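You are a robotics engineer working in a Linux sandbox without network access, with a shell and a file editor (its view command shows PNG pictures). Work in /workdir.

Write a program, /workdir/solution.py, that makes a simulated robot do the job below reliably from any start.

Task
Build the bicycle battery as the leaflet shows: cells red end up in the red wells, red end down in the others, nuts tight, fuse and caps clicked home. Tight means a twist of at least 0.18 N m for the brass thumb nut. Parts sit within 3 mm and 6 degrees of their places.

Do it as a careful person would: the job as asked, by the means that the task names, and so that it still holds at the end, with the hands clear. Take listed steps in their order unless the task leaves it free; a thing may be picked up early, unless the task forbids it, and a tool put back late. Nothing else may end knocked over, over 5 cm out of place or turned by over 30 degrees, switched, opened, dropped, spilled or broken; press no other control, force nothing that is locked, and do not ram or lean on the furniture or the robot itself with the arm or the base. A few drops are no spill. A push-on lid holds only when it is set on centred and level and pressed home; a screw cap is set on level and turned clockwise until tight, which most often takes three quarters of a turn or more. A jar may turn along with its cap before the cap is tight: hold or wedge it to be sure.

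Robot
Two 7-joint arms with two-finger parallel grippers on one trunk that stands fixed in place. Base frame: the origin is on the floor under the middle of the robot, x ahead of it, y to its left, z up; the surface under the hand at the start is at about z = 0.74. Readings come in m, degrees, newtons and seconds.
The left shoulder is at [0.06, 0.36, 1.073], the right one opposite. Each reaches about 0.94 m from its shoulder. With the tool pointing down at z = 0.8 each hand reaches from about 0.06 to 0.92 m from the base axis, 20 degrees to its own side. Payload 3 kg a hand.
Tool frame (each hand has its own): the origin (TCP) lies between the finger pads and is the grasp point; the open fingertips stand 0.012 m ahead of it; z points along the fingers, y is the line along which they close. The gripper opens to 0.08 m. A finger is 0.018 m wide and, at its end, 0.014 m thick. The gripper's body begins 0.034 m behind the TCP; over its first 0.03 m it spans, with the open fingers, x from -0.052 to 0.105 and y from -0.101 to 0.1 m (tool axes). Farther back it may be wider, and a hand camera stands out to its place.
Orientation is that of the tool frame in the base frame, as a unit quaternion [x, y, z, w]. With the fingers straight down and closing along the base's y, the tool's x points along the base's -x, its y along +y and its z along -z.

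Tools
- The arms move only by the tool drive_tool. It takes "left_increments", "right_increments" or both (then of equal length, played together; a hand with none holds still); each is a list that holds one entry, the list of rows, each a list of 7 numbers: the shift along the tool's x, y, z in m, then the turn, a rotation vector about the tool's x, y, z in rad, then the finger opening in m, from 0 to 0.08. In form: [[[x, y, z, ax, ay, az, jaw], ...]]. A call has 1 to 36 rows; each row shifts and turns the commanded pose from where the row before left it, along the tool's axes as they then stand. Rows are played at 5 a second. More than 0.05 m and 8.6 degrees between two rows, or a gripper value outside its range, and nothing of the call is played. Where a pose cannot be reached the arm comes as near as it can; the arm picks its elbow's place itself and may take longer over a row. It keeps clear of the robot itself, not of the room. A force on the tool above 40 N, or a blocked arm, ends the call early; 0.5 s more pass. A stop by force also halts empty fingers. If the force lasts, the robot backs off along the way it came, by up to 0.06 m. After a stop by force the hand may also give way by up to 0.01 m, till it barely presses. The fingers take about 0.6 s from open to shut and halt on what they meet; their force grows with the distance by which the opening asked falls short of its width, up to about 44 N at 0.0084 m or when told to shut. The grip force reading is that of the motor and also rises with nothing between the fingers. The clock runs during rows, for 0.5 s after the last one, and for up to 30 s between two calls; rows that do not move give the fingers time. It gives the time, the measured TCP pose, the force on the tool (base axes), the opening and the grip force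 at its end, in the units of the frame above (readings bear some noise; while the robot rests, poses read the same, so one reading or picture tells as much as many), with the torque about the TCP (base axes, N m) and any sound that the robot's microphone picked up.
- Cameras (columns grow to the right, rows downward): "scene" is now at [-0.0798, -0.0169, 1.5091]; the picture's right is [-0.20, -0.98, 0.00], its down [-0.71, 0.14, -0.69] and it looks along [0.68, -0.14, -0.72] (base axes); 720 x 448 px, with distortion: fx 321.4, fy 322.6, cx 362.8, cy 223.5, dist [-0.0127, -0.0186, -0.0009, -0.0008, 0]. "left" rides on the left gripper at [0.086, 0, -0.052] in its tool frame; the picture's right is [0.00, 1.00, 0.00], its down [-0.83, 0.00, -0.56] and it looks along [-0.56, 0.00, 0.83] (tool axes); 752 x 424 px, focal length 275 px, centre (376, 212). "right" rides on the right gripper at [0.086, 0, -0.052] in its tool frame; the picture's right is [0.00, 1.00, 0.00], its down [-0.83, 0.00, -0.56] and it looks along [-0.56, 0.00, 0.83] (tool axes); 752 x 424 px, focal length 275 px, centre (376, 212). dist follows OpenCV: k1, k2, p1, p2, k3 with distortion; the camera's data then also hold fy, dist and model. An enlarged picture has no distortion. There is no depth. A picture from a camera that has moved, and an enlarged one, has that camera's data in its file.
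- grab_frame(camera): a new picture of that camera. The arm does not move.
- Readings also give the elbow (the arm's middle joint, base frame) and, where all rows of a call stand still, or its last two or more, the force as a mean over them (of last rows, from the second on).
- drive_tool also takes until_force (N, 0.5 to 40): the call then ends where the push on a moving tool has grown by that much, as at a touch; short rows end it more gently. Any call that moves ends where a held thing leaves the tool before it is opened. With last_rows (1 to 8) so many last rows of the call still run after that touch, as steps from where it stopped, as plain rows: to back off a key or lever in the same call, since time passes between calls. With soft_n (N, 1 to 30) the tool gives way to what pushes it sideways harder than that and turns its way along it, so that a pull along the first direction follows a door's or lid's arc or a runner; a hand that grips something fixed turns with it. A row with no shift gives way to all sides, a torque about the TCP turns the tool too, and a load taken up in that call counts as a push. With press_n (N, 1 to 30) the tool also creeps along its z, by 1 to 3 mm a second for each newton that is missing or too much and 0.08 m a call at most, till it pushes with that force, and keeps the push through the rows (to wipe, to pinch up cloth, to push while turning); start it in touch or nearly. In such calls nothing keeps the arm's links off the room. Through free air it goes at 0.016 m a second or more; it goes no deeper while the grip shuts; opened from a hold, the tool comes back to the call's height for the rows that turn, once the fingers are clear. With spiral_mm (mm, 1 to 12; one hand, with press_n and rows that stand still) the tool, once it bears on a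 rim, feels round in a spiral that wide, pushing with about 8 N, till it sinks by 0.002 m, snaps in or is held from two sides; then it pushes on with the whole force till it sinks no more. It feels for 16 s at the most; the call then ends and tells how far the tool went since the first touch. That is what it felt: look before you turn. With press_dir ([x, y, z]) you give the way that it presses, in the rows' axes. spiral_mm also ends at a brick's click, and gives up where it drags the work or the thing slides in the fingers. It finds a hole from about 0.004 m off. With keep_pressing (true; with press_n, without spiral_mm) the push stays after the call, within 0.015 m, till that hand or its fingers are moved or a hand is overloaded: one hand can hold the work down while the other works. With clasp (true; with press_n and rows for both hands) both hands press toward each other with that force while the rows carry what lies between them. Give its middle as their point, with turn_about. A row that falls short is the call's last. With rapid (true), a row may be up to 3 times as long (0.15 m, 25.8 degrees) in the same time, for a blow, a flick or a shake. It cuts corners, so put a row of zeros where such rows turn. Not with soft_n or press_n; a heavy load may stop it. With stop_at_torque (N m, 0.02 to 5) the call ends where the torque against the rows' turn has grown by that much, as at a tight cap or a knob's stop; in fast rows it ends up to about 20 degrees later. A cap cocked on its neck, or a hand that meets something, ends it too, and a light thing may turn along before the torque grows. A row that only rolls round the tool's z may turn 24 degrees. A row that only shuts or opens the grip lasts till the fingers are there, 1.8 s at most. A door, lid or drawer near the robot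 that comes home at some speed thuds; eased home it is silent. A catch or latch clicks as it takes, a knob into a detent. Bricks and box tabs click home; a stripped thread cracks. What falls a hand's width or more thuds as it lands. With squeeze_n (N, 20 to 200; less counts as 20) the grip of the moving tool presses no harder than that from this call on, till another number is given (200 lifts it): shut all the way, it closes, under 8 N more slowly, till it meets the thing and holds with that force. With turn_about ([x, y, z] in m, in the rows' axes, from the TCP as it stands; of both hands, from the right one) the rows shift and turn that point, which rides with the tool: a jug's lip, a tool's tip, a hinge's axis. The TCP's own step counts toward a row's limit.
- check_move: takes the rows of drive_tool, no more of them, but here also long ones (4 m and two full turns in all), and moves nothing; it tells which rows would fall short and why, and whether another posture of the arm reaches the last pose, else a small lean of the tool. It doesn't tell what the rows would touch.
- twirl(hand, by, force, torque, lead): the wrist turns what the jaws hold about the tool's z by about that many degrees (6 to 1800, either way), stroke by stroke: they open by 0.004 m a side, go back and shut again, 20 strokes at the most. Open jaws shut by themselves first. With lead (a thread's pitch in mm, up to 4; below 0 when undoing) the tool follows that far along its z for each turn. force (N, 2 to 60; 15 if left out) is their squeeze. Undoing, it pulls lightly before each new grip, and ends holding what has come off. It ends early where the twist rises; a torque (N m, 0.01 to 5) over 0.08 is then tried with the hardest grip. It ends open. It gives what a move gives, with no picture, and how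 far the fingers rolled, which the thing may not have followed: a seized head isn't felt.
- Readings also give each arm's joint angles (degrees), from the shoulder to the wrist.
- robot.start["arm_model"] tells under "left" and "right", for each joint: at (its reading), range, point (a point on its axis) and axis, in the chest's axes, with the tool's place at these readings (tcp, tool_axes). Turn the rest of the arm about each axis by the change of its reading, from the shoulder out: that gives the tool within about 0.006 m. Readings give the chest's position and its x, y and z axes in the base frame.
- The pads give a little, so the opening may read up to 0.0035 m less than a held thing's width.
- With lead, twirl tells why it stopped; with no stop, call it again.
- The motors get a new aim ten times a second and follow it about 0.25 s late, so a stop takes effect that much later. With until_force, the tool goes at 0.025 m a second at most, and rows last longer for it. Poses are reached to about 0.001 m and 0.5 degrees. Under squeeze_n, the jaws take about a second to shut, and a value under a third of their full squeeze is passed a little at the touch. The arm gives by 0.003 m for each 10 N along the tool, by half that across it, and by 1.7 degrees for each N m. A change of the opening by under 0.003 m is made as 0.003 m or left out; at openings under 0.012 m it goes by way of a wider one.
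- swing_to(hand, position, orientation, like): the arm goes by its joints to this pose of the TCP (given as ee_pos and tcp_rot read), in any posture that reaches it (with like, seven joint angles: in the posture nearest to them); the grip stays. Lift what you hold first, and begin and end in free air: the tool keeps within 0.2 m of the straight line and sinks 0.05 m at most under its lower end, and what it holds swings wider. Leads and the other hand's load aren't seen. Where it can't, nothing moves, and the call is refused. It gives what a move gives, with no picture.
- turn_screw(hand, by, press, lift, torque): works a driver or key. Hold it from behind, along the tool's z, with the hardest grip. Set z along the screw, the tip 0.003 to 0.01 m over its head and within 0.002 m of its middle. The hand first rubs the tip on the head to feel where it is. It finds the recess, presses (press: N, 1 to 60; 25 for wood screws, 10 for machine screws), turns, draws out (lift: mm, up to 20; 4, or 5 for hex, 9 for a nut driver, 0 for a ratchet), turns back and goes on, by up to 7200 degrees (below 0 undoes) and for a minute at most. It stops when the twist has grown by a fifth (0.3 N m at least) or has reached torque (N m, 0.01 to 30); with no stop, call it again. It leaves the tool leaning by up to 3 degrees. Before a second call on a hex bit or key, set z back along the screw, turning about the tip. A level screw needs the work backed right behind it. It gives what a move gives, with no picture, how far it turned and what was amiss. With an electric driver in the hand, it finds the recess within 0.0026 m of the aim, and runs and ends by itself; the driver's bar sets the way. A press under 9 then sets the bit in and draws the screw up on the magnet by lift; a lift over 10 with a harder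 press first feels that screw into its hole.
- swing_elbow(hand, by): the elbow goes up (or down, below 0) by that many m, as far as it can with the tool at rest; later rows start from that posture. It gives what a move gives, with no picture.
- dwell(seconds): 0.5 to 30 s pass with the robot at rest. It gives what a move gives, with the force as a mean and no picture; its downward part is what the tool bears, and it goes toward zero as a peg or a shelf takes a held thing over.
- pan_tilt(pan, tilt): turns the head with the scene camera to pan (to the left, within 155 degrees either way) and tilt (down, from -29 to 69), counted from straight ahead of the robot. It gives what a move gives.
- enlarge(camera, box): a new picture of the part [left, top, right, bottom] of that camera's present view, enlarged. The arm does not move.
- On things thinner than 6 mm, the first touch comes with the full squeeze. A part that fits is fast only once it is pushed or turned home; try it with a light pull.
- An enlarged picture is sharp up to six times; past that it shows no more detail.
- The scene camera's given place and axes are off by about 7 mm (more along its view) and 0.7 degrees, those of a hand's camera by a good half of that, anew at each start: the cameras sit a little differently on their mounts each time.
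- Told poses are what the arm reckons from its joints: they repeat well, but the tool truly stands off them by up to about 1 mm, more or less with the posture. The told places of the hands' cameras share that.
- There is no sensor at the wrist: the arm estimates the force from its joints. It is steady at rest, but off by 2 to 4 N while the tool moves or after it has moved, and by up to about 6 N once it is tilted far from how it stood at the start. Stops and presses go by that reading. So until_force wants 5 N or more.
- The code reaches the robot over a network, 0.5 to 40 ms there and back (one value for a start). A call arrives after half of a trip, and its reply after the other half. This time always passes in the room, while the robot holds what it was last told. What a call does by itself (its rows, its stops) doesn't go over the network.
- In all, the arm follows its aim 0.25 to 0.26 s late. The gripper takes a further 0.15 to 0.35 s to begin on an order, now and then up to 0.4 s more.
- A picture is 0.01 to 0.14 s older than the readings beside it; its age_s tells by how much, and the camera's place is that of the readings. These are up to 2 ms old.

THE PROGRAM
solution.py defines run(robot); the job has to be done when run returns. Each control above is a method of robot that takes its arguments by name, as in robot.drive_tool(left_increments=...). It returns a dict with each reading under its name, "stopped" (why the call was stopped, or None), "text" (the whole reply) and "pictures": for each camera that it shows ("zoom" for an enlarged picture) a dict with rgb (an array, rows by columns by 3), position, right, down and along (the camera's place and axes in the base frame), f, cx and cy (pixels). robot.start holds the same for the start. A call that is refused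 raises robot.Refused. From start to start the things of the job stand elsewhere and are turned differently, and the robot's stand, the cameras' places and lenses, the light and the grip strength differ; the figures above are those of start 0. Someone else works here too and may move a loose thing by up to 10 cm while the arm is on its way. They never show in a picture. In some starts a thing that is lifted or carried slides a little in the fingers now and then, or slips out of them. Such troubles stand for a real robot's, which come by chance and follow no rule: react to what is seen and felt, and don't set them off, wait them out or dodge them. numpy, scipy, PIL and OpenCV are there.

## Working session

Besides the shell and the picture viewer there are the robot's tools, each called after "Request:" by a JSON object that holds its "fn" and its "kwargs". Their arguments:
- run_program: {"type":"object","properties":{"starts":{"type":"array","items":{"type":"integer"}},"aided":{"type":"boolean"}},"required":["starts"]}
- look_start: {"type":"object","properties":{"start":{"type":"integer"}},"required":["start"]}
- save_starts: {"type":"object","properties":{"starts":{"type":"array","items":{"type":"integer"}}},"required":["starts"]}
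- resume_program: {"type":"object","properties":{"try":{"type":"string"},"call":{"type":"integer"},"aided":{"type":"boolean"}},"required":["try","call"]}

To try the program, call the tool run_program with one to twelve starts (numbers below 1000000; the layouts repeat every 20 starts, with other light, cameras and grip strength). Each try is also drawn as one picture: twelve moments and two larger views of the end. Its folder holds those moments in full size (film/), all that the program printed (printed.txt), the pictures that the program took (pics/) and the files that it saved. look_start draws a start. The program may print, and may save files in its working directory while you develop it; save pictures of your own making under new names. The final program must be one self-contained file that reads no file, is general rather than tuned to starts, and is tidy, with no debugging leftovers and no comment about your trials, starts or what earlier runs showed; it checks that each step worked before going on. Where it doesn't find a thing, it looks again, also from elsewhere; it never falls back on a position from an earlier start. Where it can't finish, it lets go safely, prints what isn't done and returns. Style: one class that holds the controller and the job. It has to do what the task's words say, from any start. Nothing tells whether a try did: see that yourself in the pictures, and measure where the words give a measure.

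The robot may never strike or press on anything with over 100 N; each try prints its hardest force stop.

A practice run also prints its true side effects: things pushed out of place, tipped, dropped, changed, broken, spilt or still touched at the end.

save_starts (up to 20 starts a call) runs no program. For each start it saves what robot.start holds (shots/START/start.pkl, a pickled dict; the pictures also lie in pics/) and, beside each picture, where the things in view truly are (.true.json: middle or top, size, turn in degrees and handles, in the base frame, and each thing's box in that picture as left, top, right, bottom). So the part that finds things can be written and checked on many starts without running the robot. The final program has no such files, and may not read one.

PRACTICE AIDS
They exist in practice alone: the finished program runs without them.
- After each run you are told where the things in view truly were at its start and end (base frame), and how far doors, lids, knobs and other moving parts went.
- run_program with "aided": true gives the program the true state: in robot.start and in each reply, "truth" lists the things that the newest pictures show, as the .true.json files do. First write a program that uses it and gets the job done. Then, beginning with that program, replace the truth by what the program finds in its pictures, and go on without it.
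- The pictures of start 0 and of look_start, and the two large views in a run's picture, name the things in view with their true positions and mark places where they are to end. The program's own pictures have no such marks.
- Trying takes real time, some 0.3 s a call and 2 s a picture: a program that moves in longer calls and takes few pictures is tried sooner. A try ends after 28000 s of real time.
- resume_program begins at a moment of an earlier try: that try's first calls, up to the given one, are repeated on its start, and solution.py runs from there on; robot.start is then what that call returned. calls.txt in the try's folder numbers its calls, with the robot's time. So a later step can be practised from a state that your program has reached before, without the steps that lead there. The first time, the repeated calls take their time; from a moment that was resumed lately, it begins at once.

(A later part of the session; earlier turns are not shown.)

View /workdir/v/a.png

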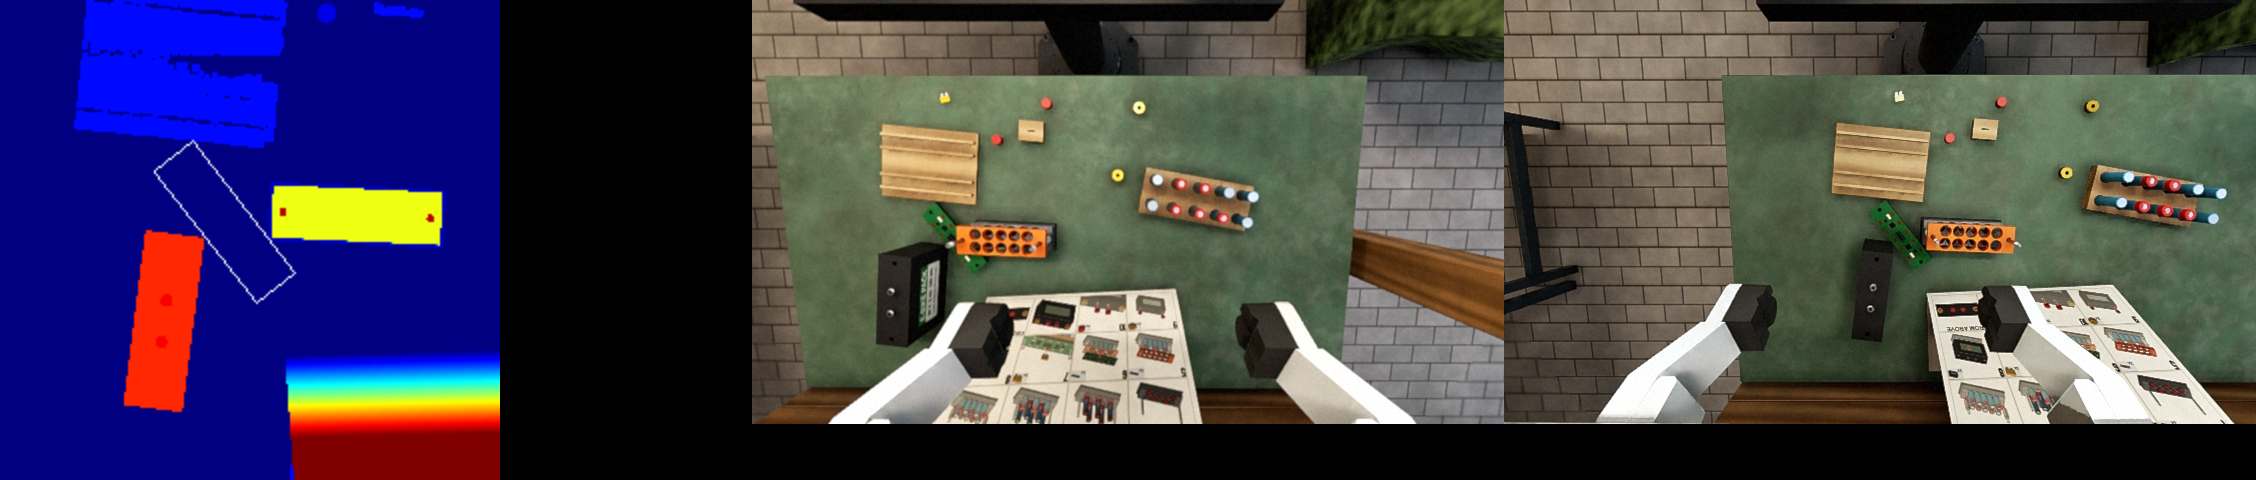

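```bash
cd /workdir && wc -l src/* dev/* && cat mk && cat src/a_geometry.py src/b_view.py
```

```text
    168 src/a_geometry.py
    129 src/b_view.py
    243 src/c_parts.py
    222 src/c_survey.py
     80 src/d_arm.py
    689 src/e_job.py
     10 dev/ann.py
     24 dev/br
     15 dev/cal.py
     37 dev/col.py
     14 dev/crops.py
     19 dev/drop.py
     54 dev/dry.py
     19 dev/e1.py
     16 dev/e2.py
     32 dev/e3.py
     24 dev/e4.py
     18 dev/e5.py
      9 dev/ed.py
     22 dev/fa.py
     20 dev/fd.py
     64 dev/geo.py
     25 dev/lg.py
     44 dev/lib0.py
     86 dev/log.py
     16 dev/m_base.py
     39 dev/m_parts.py
     12 dev/mont.py
     13 dev/mos.py
     21 dev/oj.py
     11 dev/paint.py
     12 dev/part.py
     58 dev/rd.py
     18 dev/scatter.py
     27 dev/shapefit.py
      4 dev/show.py
      0 dev/src_old
     33 dev/stats.py
     21 dev/sv.py
     19 dev/why.py
     65 dev/x0.py
     36 dev/x1.py
     23 dev/x2.py
     32 dev/x3.py
     38 dev/x4.py
     28 dev/x5.py
     39 dev/x6.py
   2648 totalwc: dev/src_old: Is a directory
```

```bash
cd /workdir && cat src/c_parts.py src/c_survey.py
```

```text
# ------------------------------------------------------------------------------------- the hand

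HANDS = {"left": 1, "right": -1}
ENDS = (-1, 1)


def fingers(jaw, margin=0.0):
    """The two fingers in the tool frame."""
    return [box(width + 2 * margin, thick + 2 * margin, low, high + margin, y=side * (jaw + thick) / 2)
            for side in ENDS for width, thick, low, high in ((18, 14, -8, 12), (21, 26, -40, -8))]


def hand_points(jaw):
    """Points on the fingers, the gripper's body, its camera and the wrist, with a little room."""
    points = [(x, side * (jaw / 2 + y), z) for side in ENDS for x in (-8, 0, 8)
              for y, z in ((0, 13), (6, 13), (12, 13), (14, 6), (0, 0), (17, -4), (22, -12), (26, -24))]
    points += grid(range(-24, 25, 8), np.linspace(-100, 100, 26), [-30])
    points += grid(range(-52, -30, 7), range(-48, 49, 8), [-41])
    points += grid(range(56, 106, 7), range(-24, 25, 8), [-43]) + grid([110], range(-24, 25, 8), (-55, -70))
    points += grid((-32, 32), np.linspace(-100, 100, 26), [-50]) + grid((-24, 0, 24), (-104, 104), (-50, -80))
    points += ring(62, -75, 32) + ring(65, -130, 24) + ring(130, -200, 32)
    return np.array(points, float)


# ------------------------------------------------------------------------------------- the parts

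TABLE, TRAY_TOP, WOOD_TOP = 740.0, 745.5, 757.0
PITCH, STUD_X, POST_X, THREAD = 25.0, 74.0, 21.0, 1.25
WELLS = [(PITCH * (a - 2), PITCH * (b - 0.5), (a + b) % 2 == 0) for a in range(5) for b in range(2)]

SHAPE = {
    "leaflet": [box(431, 322, -2, 0, y=161)],
    "base": [box(176, 59, 0, 7.8), box(169.3, 52.7, 7.8, 30)]
            + [rod(3.95, 30, 120.8, e * STUD_X) for e in ENDS] + [rod(3.05, 122, 122, e * STUD_X) for e in ENDS]
            + [rod(11.8 if red else 11.45, 30, 30, x, y) for x, y, red in WELLS],
    "red cell": [rod(10.5, 0.8, 68.4), rod(8.45, -0.1, -0.1), rod(5.3, 69.3, 69.3)],
    "blue cell": [rod(10.5, 1.6, 69.2), rod(5.3, 0.7, 0.7), rod(8.45, 70, 70)],
    "spacer": [rod(8, 0, 36), rod(4.5, 0, 0), rod(4.5, 36, 36)],
    "holder": [box(169.3, 52.6, 0, 12)] + [rod(5.2, 12, 12, e * STUD_X) for e in ENDS]
              + [rod(11.7, 12, 12, x, y) for x, y, _ in WELLS],
    "board": [box(166, 48, 0, 8), box(24, 10, 8, 16), box(16, 3.3, 16, 16)]
             + [rod(4.5, 8, 8, e * STUD_X) for e in ENDS]
             + [box(10.3, 7.4, 8.2, 8.2, PITCH * k, e * 16.5) for k in range(-2, 3) for e in ENDS],
    "fuse": [box(18.9, 5.2, 6.6, 19)] + [box(5.4, 0.8, 0, 6.6, e * 4.6) for e in ENDS],
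    "cover": [box(176, 59.6, 0, 107)] + [rod(4.4, 107, 107, e * STUD_X) for e in ENDS]
             + [rod(r, low, high, e * POST_X) for e in ENDS
                for r, low, high in ((6.35, 107, 113), (5.6, 114, 114), (2.6, 114, 114))],
    "nut": [rod(12.1, 0.8, 11.3), rod(11.43, 12, 12), rod(4.24, 12, 12)],
    "cap": [rod(9.8, 0, 13.2), rod(9, 14, 14)],
}

# The leaflet's steps: each part with its seat in the base's frame. A "red cell" is one that is to
# stand red end up, a "blue cell" one that is to stand red end down.
STEPS = ([("red cell", at(x, y, 8)) for x, y, red in WELLS if red]
         + [("blue cell", at(x, y, 8)) for x, y, red in WELLS if not red]
         + [("spacer", at(e * STUD_X, 0, 30)) for e in ENDS]
         + [("holder", at(z=66)), ("board", at(z=78)), ("fuse", at(z=87.4)), ("cover", at(z=8))]
         + [("nut", at(e * STUD_X, 0, 115)) for e in ENDS]
         + [("cap", at(e * POST_X, 0, 115)) for e in ENDS])
SITS_ON = {"fuse": "board", "cap": "cover"}

# How a part is handled. height: the grasp point over its underside; play: the room around it in
# the open jaws; slack: how much higher it may be taken; entry: how far over its seat it first
# meets the battery; drop: how far over its seat it may be let go; lean: how far the tool may lean
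# at the seat; aside: how far it is held to the side so that the camera sees the battery; push: the
# force in N with which it is set on.
Handling = namedtuple("Handling", "height play squeeze slack entry drop lean aside push")
HANDLING = {
    "red cell": Handling(69, 10, 30, 1, 22, 16.5, 25, 0, 7),
    "blue cell": Handling(69, 10, 30, 1, 22, 16.5, 25, 0, 7),
    "spacer": Handling(39, 12, 30, 1, 92, 55, 50, 0, 7),
    "holder": Handling(13.5, 10, 30, 5, 56, 8, 30, 115, 7),
    "board": Handling(21, 10, 30, 1, 44, 4, 25, 115, 7),
    "fuse": Handling(20, 12, 40, 2.5, 6.6, 5, 50, 0, 18),
    "cover": Handling(101, 18, 40, 1, 82, 1, 25, 170, 7),
    "nut": Handling(13.5, 12, 40, 1, 7, 6, 4, 0, 6),
    "cap": Handling(14, 12, 30, 1, 7, 1, 25, 0, 24),
}


# By how much a part may be tipped when it is left on the table. A flat one then drops onto a face.
TIPPED = {"red cell": [90], "blue cell": [90], "spacer": [90], "fuse": [90], "nut": [25], "cap": [25, 112]}


def symmetries(kind):
    """The turns about its own z that leave a part as it is."""
    return [at(yaw=yaw) for yaw in range(0, 360, 15 if SHAPE[kind][0].round else 180)]


Grip = namedtuple("Grip", "tool width cost")


def grips(kind):
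    """The ways to hold a part: the tool's pose in the part's frame, the jaws' width, a cost."""
    body, height = SHAPE[kind][0], HANDLING[kind].height
    middle, result = (body.low + body.high) / 2, []
    if body.round or kind == "fuse":
        for lean in (0, 20, -20, 45, -45, 90, -90, 135, -135):
            z = middle + (height - middle) * max(0, math.cos(math.radians(lean)))
            result.append(Grip(at(z=z) @ downward(90, lean), 2 * body.half_x, 1 + min(abs(lean), 30) / 5))
    if body.round:
        for end in ENDS:
            result.append(Grip(at(z=middle) @ pose(turn=(90 * end, 0, 0)), body.high - body.low + 1.5, 12))
    elif kind == "fuse":
        for turn, lean, face in product((0, 22, -22, 68, -68, 90), (70, 90, 110), ENDS):
            tool = at(z=10) @ pose(turn=(0, turn, 0)) @ downward(90, face * lean)
            result.append(Grip(tool, 19 if turn in (0, 90) else 24, 8 if turn == 0 else 10 if turn == 90 else 14))
        result += grips_across(body, height, [0], [0])
    elif kind == "cover":
        result += grips_across(body, height, (0, 45, -45), [0])
    elif kind == "holder":
        result += grips_across(body, height, (0, 25, -25, 50, -50, 70, -70), (0, 11, -11, 22, -22))
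    else:
        result += grips_across(SHAPE[kind][1], height, [0], [0])
        result += [Grip(at(z=1.5, yaw=90) @ tool, 24, cost + 3) for tool, _, cost in result]
        result += grips_across(body, 13, (0, 35, -35, 68, -68), (0, 11, -11), cost=10)
    return result


def grips_across(block, height, shifts, rolls, cost=0):
    """Grips across a block's width: shifted along it, leaning, and rolled about its length."""
    result = []
    for shift, lean, roll in product(shifts, (0, 12, -12, 24, -24, 40, -40), rolls):
        deeper = block.half_y * abs(math.sin(math.radians(roll))) - 8 * abs(math.sin(math.radians(lean)))
        tool = at(shift, 0, height - deeper) @ pose(turn=(roll, 0, 0)) @ downward(0, lean)
        result.append(Grip(tool, 2 * block.half_y, cost + abs(shift) / 12 + abs(lean) / 5 + abs(roll) / 1.5))
    return result


# --------------------------------------------------------------------------- how the things look

# Ranges of hue, saturation and brightness, with the table's green brought to TABLE_COLOUR.
TABLE_COLOUR = np.array([89, 112, 88])
COLOURS = {
    "table": (72, 175, 0.08, 0.48, 0.15, 0.8),
    "green": (110, 160, 0.42, 1, 0.12, 9),
    "dark": (-60, 300, 0, 1, 0, 0.28),
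    "red": (-25, 14, 0.38, 1, 0.2, 9),
    "orange": (14, 42, 0.55, 1, 0.55, 9),
    "wood": (17, 40, 0.3, 0.7, 0.3, 9),
    "brass": (20, 85, 0.12, 1, 0.3, 9),
    "yellow": (42, 78, 0.2, 1, 0.5, 9),
    "blue": (175, 225, 0.22, 1, 0.15, 9),
    "white": (-60, 300, 0, 0.24, 0.62, 9),
    "grey": (-60, 300, 0, 0.22, 0.31, 0.85),
}

# A way in which a thing may be found: its pose over a point of the table, the turns to try, how
# uncertain that pose is, and the spots at which it shows colours (after "no": doesn't show them).
Look = namedtuple("Look", "kind rest yaws spread spots")
LEVEL, RACKED, ASKEW = (6, 6, 1, 0.1, 0.1, 6), (6, 6, 3, 0.1, 0.1, 6), (8, 8, 10, 12, 12, 4)
HALF_TURN, FULL_TURN = range(0, 180, 4), range(0, 360, 15)


def tipped(kind, by=90):
    """A part that is tipped over by this angle, on the origin."""
    frame = pose(turn=(by, 0, 0))
    points = corners(frame, SHAPE[kind][:1])
    return at(*-points.mean(0)[:2], -points[:, 2].min()) @ frame


def red_end(z):
    return {"red": ring(8, z), "white grey dark": ring(2, z, 4), "no red": ring(16, z)}


def blue_end(z):
    return {"blue": ring(9.7, z), "white grey": ring(5, z) + ring(1, z, 4), "no white": ring(14, z)}


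def cell_side(red, blue):
    return {"red": grid((-5, 5), [0], [red]), "blue": grid((-5, 5), [0], blue),
            "no red blue": grid((-17, 17), [0], (8, 35, 62))}


LEAFLET = Look("leaflet", pose(turn=(57, 0, 0)), range(-130, -49, 2), (12, 12, 1, 1, 1, 2), {
    "white grey": grid(range(-200, 201, 50), (6, 45), [0]) + grid((-210, 210), (25, 65), [0]),
    "table dark": grid(range(-200, 201, 50), [-14], [0]) + grid((-226, 226), (10, 40, 70), [0]),
    "no table": grid(range(-175, 176, 50), (10, 30), [0])})

# What is found by one list of looks is taken out of the pictures before the next is tried.
LOOKS = [[
    Look("cover", at(), HALF_TURN, LEVEL, {
        "dark grey": border(82, 24, 107) + grid((-45, 0, 45), [0], [107]),
        "grey white red": [(x + e * POST_X, y, z) for e in ENDS for x, y, z in ring(4, 114, 4)],
        "dark": [(x + e * POST_X, y, z) for e in ENDS for x, y, z in ring(12, 107, 4)]}),
    Look("holder", at(z=12), HALF_TURN, ASKEW, {
        "orange wood": grid((-80, -68, 68, 80), (-18, -9, 9, 18), [12])
                       + grid((-37.5, -12.5, 12.5, 37.5), (-22, 0, 22), [12]),
        "no orange": border(91, 33, 12),
        "no wood": [(x, y, 12) for x, y, _ in WELLS]}),
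    Look("board", at(z=12), HALF_TURN, ASKEW, {
        "green": grid((-78, -63, 63, 78), (-18, -9, 9, 18), [8]) + grid((-37, -12, 12, 37), (-17, 17), [8]),
        "no green": border(90, 31, 8) + grid((-8, 0, 8), [0], [16])}),
], [
    Look("red cell", at(z=4), [0], RACKED, red_end(69.3)),
    Look("blue cell", at(z=4), [0], RACKED, blue_end(70)),
], [
    Look("red cell", tipped("red cell"), FULL_TURN, LEVEL, cell_side(63, (8, 28, 48))),
    Look("blue cell", tipped("blue cell"), FULL_TURN, LEVEL, cell_side(7, (22, 42, 62))),
    Look("red cell", tipped("red cell", 180), [0], LEVEL, blue_end(0)),
    Look("blue cell", tipped("blue cell", 180), [0], LEVEL, red_end(0.7)),
], [
    Look("spacer", at(), [0], LEVEL, {
        "white": ring(6.3, 36), "no white": ring(1, 36, 4), "no white wood": ring(12, 36)}),
    Look("spacer", tipped("spacer"), FULL_TURN[:12], LEVEL, {
        "white": grid((-4, 4), [0], (4, 13, 23, 32)),
        "no white": grid((-14, 14), [0], (6, 30)) + grid([0], [0], (-8, 44))}),
    Look("nut", at(), [0], LEVEL, {
        "brass white": ring(8, 12), "dark table": ring(1, 12, 4), "table dark": ring(19, 12)}),
    Look("nut", tipped("nut"), FULL_TURN[:12], LEVEL, {
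        "brass": grid((-7, 0, 7), [8], (3, 9)), "no brass": grid((-17, 17), [0], [6]) + grid((-6, 6), [0], (-7, 19))}),
    Look("cap", at(), [0], LEVEL, {"red": ring(7, 14) + ring(2, 14, 4), "no red blue": ring(15, 14)}),
    Look("cap", tipped("cap"), FULL_TURN, LEVEL, {
        "red": grid((-7, 0, 7), [0], (3, 11)), "no red": grid((-14, 14), [0], [7]) + grid([0], [0], (-5, 19))}),
    Look("fuse", tipped("fuse"), FULL_TURN, LEVEL, {
        "yellow": grid((-6, 0, 6), [2.6], (9.5, 16)), "white grey": grid((-4.6, 4.6), [0], [3.5]),
        "no yellow wood": grid((-15, 15), [2.6], [13]) + grid((-5, 5), [2.6], (0, 24))}),
    Look("fuse", at(z=8.4), FULL_TURN[:12], (6, 6, 2, 3, 2, 10), {
        "yellow": grid((-7, -3.5, 0, 3.5, 7), [0], [19]), "wood": grid((-18, 18), (-12, 0, 12), [6.6]),
        "no yellow": border(14, 10, 19), "no wood": ring(40, 6.6, 12), "no wood orange": ring(55, 6.6, 12)}),
], [
    Look("spacer", at(), [0], LEVEL, {"white": ring(6.3, 36), "no white": ring(1, 36, 4) + ring(12, 36, 4)}),
    Look("nut", at(), [0], LEVEL, {"yellow white": ring(8, 12), "no yellow white": ring(1, 12, 4) + ring(17, 12, 4)}),
    Look("fuse", tipped("fuse"), FULL_TURN, LEVEL, {
        "yellow": grid((-6, 0, 6), [2.6], (9.5, 16)),
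        "no yellow": grid((-15, 15), [2.6], [13]) + grid((-5, 5), [2.6], (2, 24))}),
]]


def battery_look(built, last):
    """How the battery looks with these steps built; last is its pose when it was last seen."""
    tops = [(x, y, 78 if any(norm(seat[:2, 3] - (x, y)) < 1 for _, seat in built) else 30, red)
            for x, y, red in WELLS]
    spots = {"grey white blue" if built else "grey white": border(80, 24, 30) + grid((-68, 68), (-15, 15), [30]),
             "red": [(x, y + e * 7, z) for x, y, z, red in tops if red for e in ENDS],
             "no red": [(x, y, z) for x, y, z, red in tops if not red]}
    for (kind, seat), look in product(built, LOOKS[0]):
        if kind == look.kind:
            spots = {colours: carry(seat, places) for colours, places in look.spots.items()}
    yaws = range(0, 360, 4) if last is None else yaw_of(last) + np.arange(-88, 89, 4)
    return Look("base", at(), yaws, LEVEL, spots)


# ------------------------------------------------------------------------------ finding the parts

CELL, MAP_CORNER, MAP_SIZE = 2.0, np.array([60.0, -760.0]), (540, 760)


def map_index(points):
    """The row and column of the table's map under each point."""
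    index = np.round((points[..., :2] - MAP_CORNER) / CELL).astype(int)
    return tuple(np.moveaxis(np.clip(index, 0, np.array(MAP_SIZE) - 1), -1, 0))


class Thing:
    """A thing of the job, where it was last seen."""

    def __init__(self, kind, frame, spread=LEVEL, shape=None, quality=1.0):
        self.kind, self.pose, self.spread, self.quality = kind, frame, spread, quality
        self.shape = shape or SHAPE[kind]

    @property
    def middle(self):
        return corners(self.pose, self.shape[:1]).mean(0)

    @property
    def body(self):
        return self.pose, self.shape

    def locate(self, views, bodies=(), reach=4.0, around=0.0):
        """Fits the thing near its pose. Till it fits well, other slants and places around are tried."""
        slants = [(0, 0), (20, 0), (-20, 0), (0, 9), (0, -9)] if self.spread is ASKEW else [(0, 0)]
        shifts = [(0, 0, 0)] + (ring(around / 2, 0, 6) + ring(around, 0, 12) if around else [])
        best, top = Fit(self.pose, 0.0, 0), at(z=self.shape[0].high)
        for shift, slant in product(shifts, slants):
            if best.support < 0.8:
                guess = at(*shift) @ self.pose @ top @ pose(turn=(*slant, 0)) @ inv(top)
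                best = best_of([best, fit(views, self.shape, guess, self.spread, reach, bodies)])
        return best

    def inspect(self, views, bodies, reach, around):
        """Locates the thing; where that goes much better if it lies askew, it is taken to do so."""
        found = self.locate(views, bodies, reach, around)
        if found.support < 0.75 and self.spread is not ASKEW:
            askew = Thing(self.kind, found.pose, ASKEW).locate(views, bodies, reach, around / 2)
            if askew.support > found.support + 0.15:
                found, self.spread = askew, ASKEW
        return found


def fit_mount(views, base):
    """Corrects the mount in views of the base from several sides. Gives the base's fit in the worst of them."""
    seen = [base.locate([view], around=14) for view in views]
    rows = np.vstack([np.c_[np.eye(2), -view.tcp[:2, :2], one.pose[:2, 3]] * one.support ** 3
                      for view, one in zip(views, seen)])
    x, y, *shift = np.linalg.lstsq(rows[:, :4], rows[:, 4], rcond=None)[0]
    for view in views:
        view.mount = at(*shift) @ view.mount
    frame = at(x, y, TABLE, yaw_of(best_of(seen).pose))
    for reach in (5, 2):
        frame = fit(views, base.shape, at(*frame[:2, 3], TABLE, yaw_of(frame)), (10, 10, 0.05, 0.05, 0.05, 3), reach,
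                    mount_spread=(4, 4, 5, 0.5, 0.5, 0.5)).pose
    return Fit(frame, min(fit([view], base.shape, frame, [0.01] * 6, 0).support for view in views), 0)


def has_its_colour(kind, frame, view):
    """Tells a plate from what lies under it, a fuse from wood, and a standing cell's ends apart."""
    if kind in ("holder", "board"):
        hue, saturation, _ = view.colour(carry(frame, grid((-78, -66, 66, 78), (-18, -10, 10, 18), [10])))
        return saturation > 0.25 and abs(wrap(hue - (30 if kind == "holder" else 140))) < 45
    if kind == "fuse":
        hue, saturation, _ = view.colour(carry(frame, grid(range(-6, 7, 3), [0], (12, 15, 17))))
        return hue + 20 * saturation > 50
    if "cell" in kind and not 30 < tilt_of(frame) < 150:
        upright = tilt_of(frame) < 90
        hue, saturation, _ = view.colour(carry(frame, ring(9.5, 69.5 if upright else 0.5, 24)))
        return (abs(wrap(hue)) < 35 and saturation > 0.12) == ((kind == "red cell") == upright)
    return True


class TopView:
    """The colours in a wide picture and its enlarged parts, laid out as a map of the table."""

    def __init__(self, views):
        self.views, self.labels, self.layers = views, [], {}
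        wide = views[0]
        some = wide.rgb[::4, ::4].reshape(-1, 3)
        green = some[some[:, 1] > np.maximum(some[:, 0], some[:, 2]) + 3]
        gain = TABLE_COLOUR / np.median(green, 0) if len(green) > 100 else 1.0
        for view in views:
            pixels = np.mgrid[4:view.rgb.shape[0]:8, 4:view.rgb.shape[1]:8][::-1].transpose(1, 2, 0)
            same = sample(wide.rgb, (pixels - view.centre) * wide.f / view.f + wide.centre)
            exposure = np.median(same) / max(np.median(sample(view.rgb, pixels)), 1)
            self.labels.append(self.label(view.rgb * np.float32(gain * exposure)))
        self.remove([(wide.tcp, fingers(wide.jaw))])
        green = cv2.morphologyEx(self.shows(TABLE, "table"), cv2.MORPH_OPEN, np.ones((7, 7)))
        patches = [p for p in cv2.findContours(green, cv2.RETR_EXTERNAL, cv2.CHAIN_APPROX_SIMPLE)[0]
                   if cv2.contourArea(p) > 1000]
        self.table = np.zeros(MAP_SIZE, np.uint8)
        if patches:
            cv2.fillConvexPoly(self.table, cv2.convexHull(np.vstack(patches)), 1)

    @staticmethod
    def label(rgb):
        """For each pixel a bit for each of the COLOURS that it has. Blue comes in thin rings and is widened."""
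        hsv = cv2.cvtColor(cv2.GaussianBlur(rgb, (3, 3), 0.7) / 255, cv2.COLOR_RGB2HSV)
        hsv[..., 0] = (hsv[..., 0] + 60) % 360 - 60
        labels = np.zeros(rgb.shape[:2], np.uint16)
        for bit, (name, limits) in enumerate(COLOURS.items()):
            shown = cv2.inRange(hsv, limits[::2], limits[1::2])
            if name not in ("table", "green", "dark"):
                shown[labels & 1 > 0] = 0
            if name == "blue":
                shown = cv2.dilate(shown, np.ones((3, 3)))
            labels[shown > 0] |= 1 << bit
        return labels

    def remove(self, bodies):
        """Takes bodies out of the map, so that nothing else is found in their place."""
        solids = [(frame, p) for frame, shape in bodies for p in shape if p.high > p.low]
        for (view, labels), (frame, p) in product(zip(self.views, self.labels), solids):
            wider = p._replace(half_x=p.half_x + 2, half_y=p.half_y + 2)
            pixels = view.project(carry(frame, outline([wider], np.zeros(3), 6)[0]))
            cv2.fillConvexPoly(labels, cv2.convexHull(np.clip(pixels, -9999, 9999).astype(np.int32)), 0)
        self.layers = {}

    def shows(self, z, colours):
        """The map of where things at this height have one of the colours."""
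        z = 2 * round(z / 2)
        if z not in self.layers:
            self.layers[z] = np.zeros(MAP_SIZE, np.uint16)
            plane = np.array([[0, CELL, MAP_CORNER[0]], [CELL, 0, MAP_CORNER[1]], [0, 0, z], [0, 0, 1]])
            for view, labels in zip(self.views, self.labels):
                lens = np.array([[view.f, 0, view.centre[0]], [0, view.f, view.centre[1]], [0, 0, 1]])
                cv2.warpPerspective(labels, lens @ inv(view.camera)[:3] @ plane, MAP_SIZE[::-1], self.layers[z],
                                    cv2.INTER_NEAREST | cv2.WARP_INVERSE_MAP, cv2.BORDER_TRANSPARENT)
        bits = sum(1 << bit for bit, name in enumerate(COLOURS) if name in colours.split())
        return (self.layers[z] & bits > 0).astype(np.uint8)

    def matches(self, look, within):
        """The poses within an area in which the colours suit a look, the best first, each with its score."""
        groups = [(colours, carry(look.rest, spots)) for colours, spots in look.spots.items()]
        pad = int(max(np.linalg.norm(spots[:, :2], axis=1).max() for _, spots in groups) / CELL) + 2
        maps = [[np.pad(self.shows(TABLE + z, colours), pad) for z in spots[:, 2]] for colours, spots in groups]
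        best, turns = np.zeros(MAP_SIZE, np.float32), np.zeros(MAP_SIZE, np.float32)
        for yaw in look.yaws:
            score = np.float32(self.table & within)
            for (colours, spots), shown in zip(groups, maps):
                places = np.round(carry(at(yaw=yaw), spots)[:, :2] / CELL).astype(int) + pad
                share = np.float32(1 / len(spots)) * sum(
                    one[i:i + MAP_SIZE[0], j:j + MAP_SIZE[1]] for one, (i, j) in zip(shown, places))
                score *= 1 - share if colours.startswith("no") else share
            score = cv2.GaussianBlur(score, (3, 3), 0.5)
            turns[score > best] = yaw
            best = np.maximum(best, score)
        while best.max() > 0.2:
            i, j = np.unravel_index(best.argmax(), MAP_SIZE)
            yield float(best[i, j]), at(*(MAP_CORNER + CELL * np.array([i, j])), TABLE, turns[i, j]) @ look.rest
            cv2.circle(best, (int(j), int(i)), max(6, pad // 2), 0, -1)

    def find(self, look, most, shape=None, within=True):
        """Things that may be there in this look, rated by colours, edges and how steeply they are seen."""
        for score, guess in islice(self.matches(look, within), most + 3):
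            thing = Thing(look.kind, guess, look.spread, shape)
            found = thing.locate(self.views[1:] or self.views, reach=0.7 * look.spread[0])
            if found.count < 20 or not self.views[0].inside(self.views[0].project(thing.middle)):
                found = thing.locate(self.views[:1], reach=0.7 * look.spread[0])
            thing.pose = found.pose
            sight = self.views[0].camera[:3, 3] - thing.middle
            thing.quality = math.sqrt(score * sight[2] / norm(sight)) * found.support
            yield thing


def find_things(tops, looks, wanted, trust, shape=None):
    """The likeliest things of these looks, up to the wanted number of each kind."""
    seen = [thing for look in looks if wanted[look.kind] > 0 for top in tops
            for thing in top.find(look, wanted[look.kind], shape)]
    chosen = []
    for thing in sorted(seen, key=lambda t: -t.quality * trust(t)):
        if (thing.quality * trust(thing) > 0.42 and wanted[thing.kind] > 0
                and all(norm((t.middle - thing.middle)[:2]) > 18 for t in chosen)):
            chosen.append(thing)
            wanted[thing.kind] -= 1
    for top in tops:
        top.remove([thing.body for thing in chosen])
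    return chosen


def find_stray(tops, kind, ground, trust):
    """The likeliest part of a kind that lies askew or on other things, whose heights are given; or None."""
    seen = []
    for level in range(2, 120, 14):
        within = cv2.dilate(np.uint8(np.abs(ground - TABLE - level) < 13), np.ones((9, 9)))
        looks = [look._replace(rest=raised(look.rest, level), spread=ASKEW)
                 for look in sum(LOOKS, []) if look.kind == kind and within.any()]
        seen += [thing for look in looks for top in tops for thing in top.find(look, 0, within=within)]
    seen = [thing for thing in seen if thing.quality * trust(thing) > 0.42]
    return max(seen, key=lambda thing: thing.quality * trust(thing), default=None)


class Terrain:
    """How high things stand over each place of the table."""

    def __init__(self, bodies, wood, lowest_wood):
        self.height, self.widened = np.full(MAP_SIZE, TABLE, np.float32), {}
        self.wood, self.lowest_wood = wood, lowest_wood
        for frame, shape in bodies:
            rows, columns = map_index(corners(frame, shape))
            cells = np.mgrid[rows.min():rows.max() + 1, columns.min():columns.max() + 1].reshape(2, -1)
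            feet = np.c_[MAP_CORNER + CELL * cells.T, np.full(cells.shape[1], TABLE)]
            tops = TABLE + 400 * cut(frame, shape, feet, feet + (0, 0, 400))
            self.height[tuple(cells)] = np.maximum(self.height[tuple(cells)], tops)

    def lift(self, frames, points, margin):
        """For each frame, how far it must rise for its points to be over all that is within the margin."""
        if margin not in self.widened:
            size = 2 * round(margin / CELL) + 1
            disc = cv2.getStructuringElement(cv2.MORPH_ELLIPSE, (size, size))
            wood = np.float32(self.wood * (WOOD_TOP if margin > 2 else self.lowest_wood))
            self.widened[margin] = cv2.dilate(np.maximum(self.height, wood), disc)
        frames = np.array(frames)
        points = points @ frames[:, :3, :3].transpose(0, 2, 1) + frames[:, None, :3, 3]
        return np.maximum((self.widened[margin][map_index(points)] - points[..., 2]).max(1), 0)
```

```bash
cd /workdir && cat mk; cat src/a_geometry.py src/b_view.py src/d_arm.py
```

```text
#!/bin/bash
cd /workdir; cat src/*.py "$@" > solution.py; python3 -m py_compile solution.py
"""Builds the bicycle battery as the leaflet shows it.

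Lengths are in mm and angles in degrees. A pose is a 4 x 4 matrix. A part's frame lies in the
middle of its underside, with z up and x along its length.
"""
import math
from collections import Counter, namedtuple
from contextlib import suppress
from itertools import islice, product

import cv2
import numpy as np
from scipy.linalg import block_diag
from scipy.spatial.transform import Rotation

# ---------------------------------------------------------------------------------------- poses


def pose(shift=(0, 0, 0), turn=(0, 0, 0)):
    """The pose with this shift and this rotation vector."""
    result = np.eye(4)
    result[:3, :3] = cv2.Rodrigues(np.radians(np.array(turn, float)))[0]
    result[:3, 3] = shift
    return result


def at(x=0.0, y=0.0, z=0.0, yaw=0.0):
    return pose((x, y, z), (0, 0, yaw))


def downward(yaw=0.0, lean=0.0):
    """The tool pointing down; a positive lean raises the camera's side."""
    return at(yaw=yaw) @ pose(turn=(0, 180 + lean, 0))


def inv(frame):
    return np.linalg.inv(frame)


def carry(frame, points):
    return np.asarray(points, float) @ frame[:3, :3].T + frame[:3, 3]


def twist(frame):
    """Shift and rotation vector of a pose, as six numbers."""
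    return np.r_[frame[:3, 3], Rotation.from_matrix(frame[:3, :3]).as_rotvec(degrees=True)]


def yaw_of(frame):
    return math.degrees(math.atan2(-frame[0, 1], frame[1, 1]))


def tilt_of(frame):
    return math.degrees(math.acos(np.clip(frame[2, 2], -1, 1)))


def slant_of(tool):
    """How far a tool leans from pointing straight down."""
    return 180 - tilt_of(tool)


def raised(frame, by):
    return at(z=by) @ frame


def wrap(angle, period=360.0):
    return (angle + period / 2) % period - period / 2


def norm(vector):
    return float(np.linalg.norm(vector))


# --------------------------------------------------------------------------------------- shapes

Prism = namedtuple("Prism", "round x y half_x half_y low high")


def box(length, width, low, high, x=0.0, y=0.0):
    """An upright block; with no height, a rectangle drawn on a face."""
    return Prism(False, x, y, length / 2, width / 2, low, high)


def rod(radius, low, high, x=0.0, y=0.0):
    """An upright cylinder; with no height, a circle drawn on a face."""
    return Prism(True, x, y, radius, radius, low, high)


def ring(radius, z, count=8):
    angles = np.linspace(0, 2 * math.pi, count, endpoint=False)
    return [(radius * math.cos(a), radius * math.sin(a), z) for a in angles]


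def grid(xs, ys, zs):
    return list(product(xs, ys, zs))


def border(x, y, z):
    """Points along the sides of a rectangle with these half sizes."""
    return grid(np.linspace(-x, x, 7)[1:-1], (-y, y), [z]) + grid((-x, x), np.linspace(-y, y, 5)[1:-1], [z])


def placed(shape, frame):
    """A shape that stands upright and unturned at this place."""
    x, y, z = frame[:3, 3]
    return [p._replace(x=p.x + x, y=p.y + y, low=p.low + z, high=p.high + z) for p in shape]


def outline(shape, eye, gap):
    """Points on the edges of a shape, about a gap apart, each with the edge's direction."""
    edges = []

    def line(a, b):
        a, b = np.array(a, float), np.array(b, float)
        count = max(2, round(norm(b - a) / gap))
        share = (np.arange(count)[:, None] + 0.5) / count
        edges.append(np.c_[a + share * (b - a), np.tile((b - a) / norm(b - a), (count, 1))])

    for p in shape:
        if p.round:
            angle = np.linspace(0, 2 * math.pi, max(12, round(7 * p.half_x / gap)), endpoint=False)
            cos, sin, zero = np.cos(angle), np.sin(angle), 0 * angle
            for z in {p.low, p.high}:
                edges.append(np.c_[p.x + p.half_x * cos, p.y + p.half_x * sin, z + zero, -sin, cos, zero])
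            away = math.hypot(eye[0] - p.x, eye[1] - p.y)
            facing = math.atan2(eye[1] - p.y, eye[0] - p.x)
            sides = [facing + s * math.acos(p.half_x / away) for s in (-1, 1) if away > p.half_x]
            corners = [(p.x + p.half_x * math.cos(a), p.y + p.half_x * math.sin(a)) for a in sides]
        else:
            corners = [(p.x + a * p.half_x, p.y + b * p.half_y) for a, b in ((1, 1), (-1, 1), (-1, -1), (1, -1))]
            for z in {p.low, p.high}:
                for i in range(4):
                    line((*corners[i - 1], z), (*corners[i], z))
        if p.high > p.low:
            for corner in corners:
                line((*corner, p.low), (*corner, p.high))
    edges = np.vstack(edges)
    return edges[:, :3], edges[:, 3:]


def corners(frame, shape):
    """The corners of the blocks that enclose a shape's prisms."""
    return carry(frame, [(p.x + a * p.half_x, p.y + b * p.half_y, z)
                         for p in shape for a in (-1, 1) for b in (-1, 1) for z in (p.low, p.high)])


def cut(frame, shape, starts, ends, skin=0.0):
    """For straight lines, the share of the way at which each last leaves a shape; 0 if it misses."""
    starts = carry(inv(frame), starts)
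    ray = carry(inv(frame), ends) - starts + 1e-9
    result = np.zeros(len(starts))
    for p in shape:
        if p.high - p.low <= 2 * skin:
            continue
        start = starts - (p.x, p.y, (p.low + p.high) / 2)
        half = np.array([p.half_x, p.half_y, (p.high - p.low) / 2]) - skin
        a, b = (-half - start) / ray, (half - start) / ray
        enter, leave = np.maximum(np.minimum(a, b).max(1), 0), np.minimum(np.maximum(a, b).min(1), 1)
        if p.round:
            square = (ray[:, :2] ** 2).sum(1)
            middle = -(start[:, :2] * ray[:, :2]).sum(1) / square
            reach = middle ** 2 - ((start[:, :2] ** 2).sum(1) - half[0] ** 2) / square
            reach = np.sqrt(np.maximum(reach, 0))
            enter, leave = np.maximum(enter, middle - reach), np.minimum(leave, middle + reach)
        result = np.maximum(result, np.where(enter < leave, leave, 0))
    return result


# ------------------------------------------------------------------------------------- pictures


def camera_pose(picture):
    frame = pose(1000 * np.array(picture["position"], float))
    frame[:3, :3] = Rotation.from_matrix(np.array([picture["right"], picture["down"], picture["along"]]).T).as_matrix()
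    return frame


class View:
    """A picture of a hand's camera, with the hand's state. mount is the camera's pose in the tool frame."""

    def __init__(self, picture, hand, tcp, jaw, mount):
        self.rgb = np.asarray(picture["rgb"], np.float32)
        self.f = picture["f"]
        self.centre = np.array([picture["cx"], picture["cy"]]) - 0.5
        self.hand, self.tcp, self.jaw, self.mount = hand, tcp, jaw, mount

    @property
    def camera(self):
        return self.tcp @ self.mount

    def project(self, points):
        local = carry(inv(self.camera), points)
        return self.f * local[..., :2] / np.maximum(local[..., 2:], 1.0) + self.centre

    def inside(self, pixels, border=4):
        return ((pixels > border) & (pixels < np.array(self.rgb.shape[1::-1]) - 1 - border)).all(-1)

    def sees(self, points, bodies):
        """Which points lie in the picture, hidden neither by the fingers nor by the bodies."""
        free = self.inside(self.project(points))
        for frame, shape in [(self.tcp, fingers(self.jaw, 1.5)), *bodies]:
            free[free] = cut(frame, shape, points[free], self.camera[:3, 3], 0.25) == 0
        return free

    def colour(self, points):
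        """The hue, saturation and brightness that the picture shows at these points."""
        rgb = np.median(sample(self.rgb, self.project(points)[None]), 1, keepdims=True)
        return cv2.cvtColor(rgb / 255, cv2.COLOR_RGB2HSV)[0, 0]

    def edges(self, frame, shape, bodies):
        """A shape's visible edge points (its own frame), their pixels and normals in the picture."""
        eye = carry(inv(frame), self.camera[:3, 3])
        points, along = outline(shape, eye, max(1.0, 9 * norm(eye) / self.f))
        free = self.sees(carry(frame, points), [(frame, shape), *bodies])
        points, along = points[free], along[free]
        pixels = self.project(carry(frame, points))
        along = self.project(carry(frame, points + 0.1 * along)) - pixels
        along /= np.linalg.norm(along, axis=1, keepdims=True) + 1e-9
        return points, pixels, np.c_[along[:, 1], -along[:, 0]]

    def step_near(self, pixels, normals, reach):
        """For each pixel, how far along its normal the nearest strong change of colour lies."""
        steps = np.arange(-reach - 2, reach + 2.01, 0.5)
        along = np.c_[-normals[:, 1], normals[:, 0]]
        grid = (pixels[:, None, None] + steps[None, :, None, None] * normals[:, None, None]
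                + np.arange(-2, 3)[None, None, :, None] * along[:, None, None])
        colours = sample(np.sqrt(self.rgb + 8), grid.reshape(len(pixels), -1, 2))
        colours = colours.reshape(len(pixels), len(steps), 5, 3).mean(2)
        change = np.linalg.norm(colours[:, 4:] - colours[:, :-4], axis=2)
        steps = steps[2:-2]
        peak = (change[:, 1:-1] >= change[:, :-2]) & (change[:, 1:-1] > change[:, 2:])
        merit = peak * np.sqrt(change[:, 1:-1]) * np.exp(-0.5 * (steps[1:-1] / reach) ** 2)
        best, rows = merit.argmax(1) + 1, np.arange(len(pixels))
        before, top, after = (change[rows, best + i] for i in (-1, 0, 1))
        offset = steps[best] + 0.25 * (before - after) / np.minimum(before - 2 * top + after, -1e-6)
        found = peak[rows, best - 1] & (top > 0.55)
        return np.where(found, offset, 0), found


def sample(image, pixels):
    pixels = pixels.astype(np.float32)
    return cv2.remap(image, pixels[..., 0], pixels[..., 1], cv2.INTER_LINEAR, borderMode=cv2.BORDER_REPLICATE)


Fit = namedtuple("Fit", "pose support count")


def best_of(fits):
    return max(fits, key=lambda one: one.support)


def fit(views, shape, guess, spread, reach, bodies=(), axes=np.eye(4), mount_spread=None):
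    """Lays a shape's edges on those in the views.

    spread: how far the pose may be from the guess (along the x, y, z of axes, and about them).
    reach: how far edges are looked for at first. With mount_spread, the camera's mount is fitted too.
    Gives the pose, the share of the visible edge points that were met, and their number.
    """
    frame, mount = guess, views[0].mount
    turn = axes[:3, :3].T @ guess[:3, :3]
    weight = block_diag(turn, turn, np.eye(6)) / np.r_[spread, mount_spread or [1e-6] * 6][:, None]
    weight = weight.T @ weight
    support, count = 0.0, 0
    for share in (1, 0.7, 0.45, 0.25, 0.1, 0, 0):
        slopes, offsets, scales, count = [], [], [], 0
        for view in views:
            points, pixels, normals = view.edges(frame, shape, bodies)
            if len(points) == 0:
                continue
            to_camera = inv(view.camera) @ frame
            local = carry(to_camera, points)
            span = max(3.0, round(max(share * reach, 0.6) * view.f / np.median(local[:, 2])))
            offset, found = view.step_near(pixels, normals, span)
            seen = np.c_[normals, -(normals * local[:, :2]).sum(1) / local[:, 2]] * view.f / local[:, 2:]
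            own = seen @ to_camera[:3, :3]
            slope = np.c_[own, np.radians(np.cross(points, own)), -seen, -np.radians(np.cross(local, seen))]
            slopes.append(slope[found])
            offsets.append(offset[found])
            scales.append(np.full(found.sum(), span / 4))
            count += len(points)
        if count < 8:
            return Fit(frame, 0.0, count)
        slope, offset, scale = np.vstack(slopes), np.concatenate(offsets), np.concatenate(scales)
        gone = np.r_[twist(inv(guess) @ frame), twist(inv(mount) @ views[0].mount)]
        step = np.zeros(12)
        for _ in range(5):
            trust = 0.25 / (scale ** 2 + (offset - slope @ step) ** 2)
            step = np.linalg.solve(slope.T @ (trust[:, None] * slope) + weight,
                                   slope.T @ (trust * offset) - weight @ gone)
        support = float((np.abs(offset - slope @ step) < 2 * scale).sum() / count)
        frame = frame @ pose(step[:3], step[3:6])
        if mount_spread:
            for view in views:
                view.mount = view.mount @ pose(step[6:9], step[9:])
    return Fit(frame, support, count)


# -------------------------------------------------------------------------------------- the arms


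class Arm:
    """The kinematics of one arm, from the robot's own model of it."""

    def __init__(self, model, chest):
        self.rest = np.array(model["at"], float)
        self.limits = np.array(model["range"], float)
        self.points = carry(chest, 1000 * np.array(model["point"]))
        self.axes = np.array(model["axis"]) @ chest[:3, :3].T
        self.axes /= np.linalg.norm(self.axes, axis=1, keepdims=True)
        self.tool = pose(1000 * np.array(model["tcp"]))
        self.tool[:3, :3] = Rotation.from_matrix(np.array(model["tool_axes"]).T).as_matrix()
        self.tool = chest @ self.tool
        self.shoulder = self.points[0]
        self.senses = np.sign(self.axes[[0, 6], 2])

    def forward(self, joints):
        """For rows of joint angles: the tool's poses and the joints' points and axes."""
        turn, shift = np.tile(np.eye(3), (len(joints), 1, 1)), np.zeros((len(joints), 3))
        points, axes = [], []
        for point, axis, angle in zip(self.points, self.axes, (joints - self.rest).T):
            points.append(turn @ point + shift)
            axes.append(turn @ axis)
            turn = turn @ Rotation.from_rotvec(angle[:, None] * axis, degrees=True).as_matrix()
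            shift = points[-1] - turn @ point
        tools = np.tile(np.eye(4), (len(joints), 1, 1))
        tools[:, :3, :3], tools[:, :3, 3] = turn, shift
        return tools @ self.tool, np.stack(points, 1), np.stack(axes, 1)

    def bearing(self, tcp):
        return math.degrees(math.atan2(tcp[1, 3] - self.shoulder[1], tcp[0, 3] - self.shoulder[0]))

    def heading(self, tcp):
        """The tool's yaw, counted the way that the wrist can turn to it."""
        middle = self.bearing(tcp) + self.senses[1] * self.limits[6].mean()
        return middle + wrap(yaw_of(tcp) - middle)

    def solve(self, goals):
        """Easy postures for the goals, and by how many degrees each keeps off the joints' limits."""
        goals = np.array(goals)
        joints = np.array([[self.senses[0] * self.bearing(g), 25, 0, 105, 0, 45,
                            self.senses[1] * (self.heading(g) - self.bearing(g))] for g in goals])
        low, high = self.limits[:, 0].copy(), self.limits[:, 1]
        low[3] = 28
        for ease in [0.3] * 24 + [0] * 6:
            tools, points, axes = self.forward(joints)
            turn = Rotation.from_matrix(goals[:, :3, :3] @ tools[:, :3, :3].transpose(0, 2, 1)).as_rotvec()
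            miss = np.c_[(goals - tools)[:, :3, 3] / 300, turn]
            slope = np.concatenate([np.cross(axes, tools[:, None, :3, 3] - points) / 300, axes], 2)
            wish = np.maximum(low + 35 - joints, 0) - np.maximum(joints - high + 35, 0)
            wish = ease * np.radians(2 * wish - joints * (0, 0, 1, 0, 0.5, 0, 0))
            pull = np.linalg.solve(slope.transpose(0, 2, 1) @ slope + 0.003 * np.eye(6),
                                   (miss - np.einsum("nj,njk->nk", wish, slope))[..., None])
            step = np.degrees(wish + (slope @ pull)[..., 0])
            joints += step / np.maximum(np.abs(step).max(1, keepdims=True) / 20, 1)
            joints = np.clip(joints, low, high)
        room = np.minimum(joints - low, high - joints).min(1)
        return joints, np.where(np.linalg.norm(miss, axis=1) < 0.004, room, -1.0)

    def drawn_in(self, tcp):
        """The same attitude of the tool, at a distance from the shoulder at which the arm moves freely."""
        out = tcp[:2, 3] - self.shoulder[:2]
        return at(*(out * (560 / norm(out) - 1))) @ tcp

    def path(self, start, goal, step, turn=8.4):
        """Poses from start to goal, a row apart."""
        first, last = self.heading(start), self.heading(goal)
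        leaning = at(yaw=-first) @ start
        lean = twist(inv(leaning) @ at(yaw=-last) @ goal)[3:]
        shift = goal[:3, 3] - start[:3, 3]
        count = max(1, math.ceil(max(norm(shift) / step, (abs(last - first) + norm(lean)) / turn)))
        poses = []
        for share in np.arange(1, count + 1) / count:
            poses.append(at(yaw=first + share * (last - first)) @ leaning @ pose(turn=share * lean))
            poses[-1][:3, 3] = start[:3, 3] + share * shift
        return poses
```

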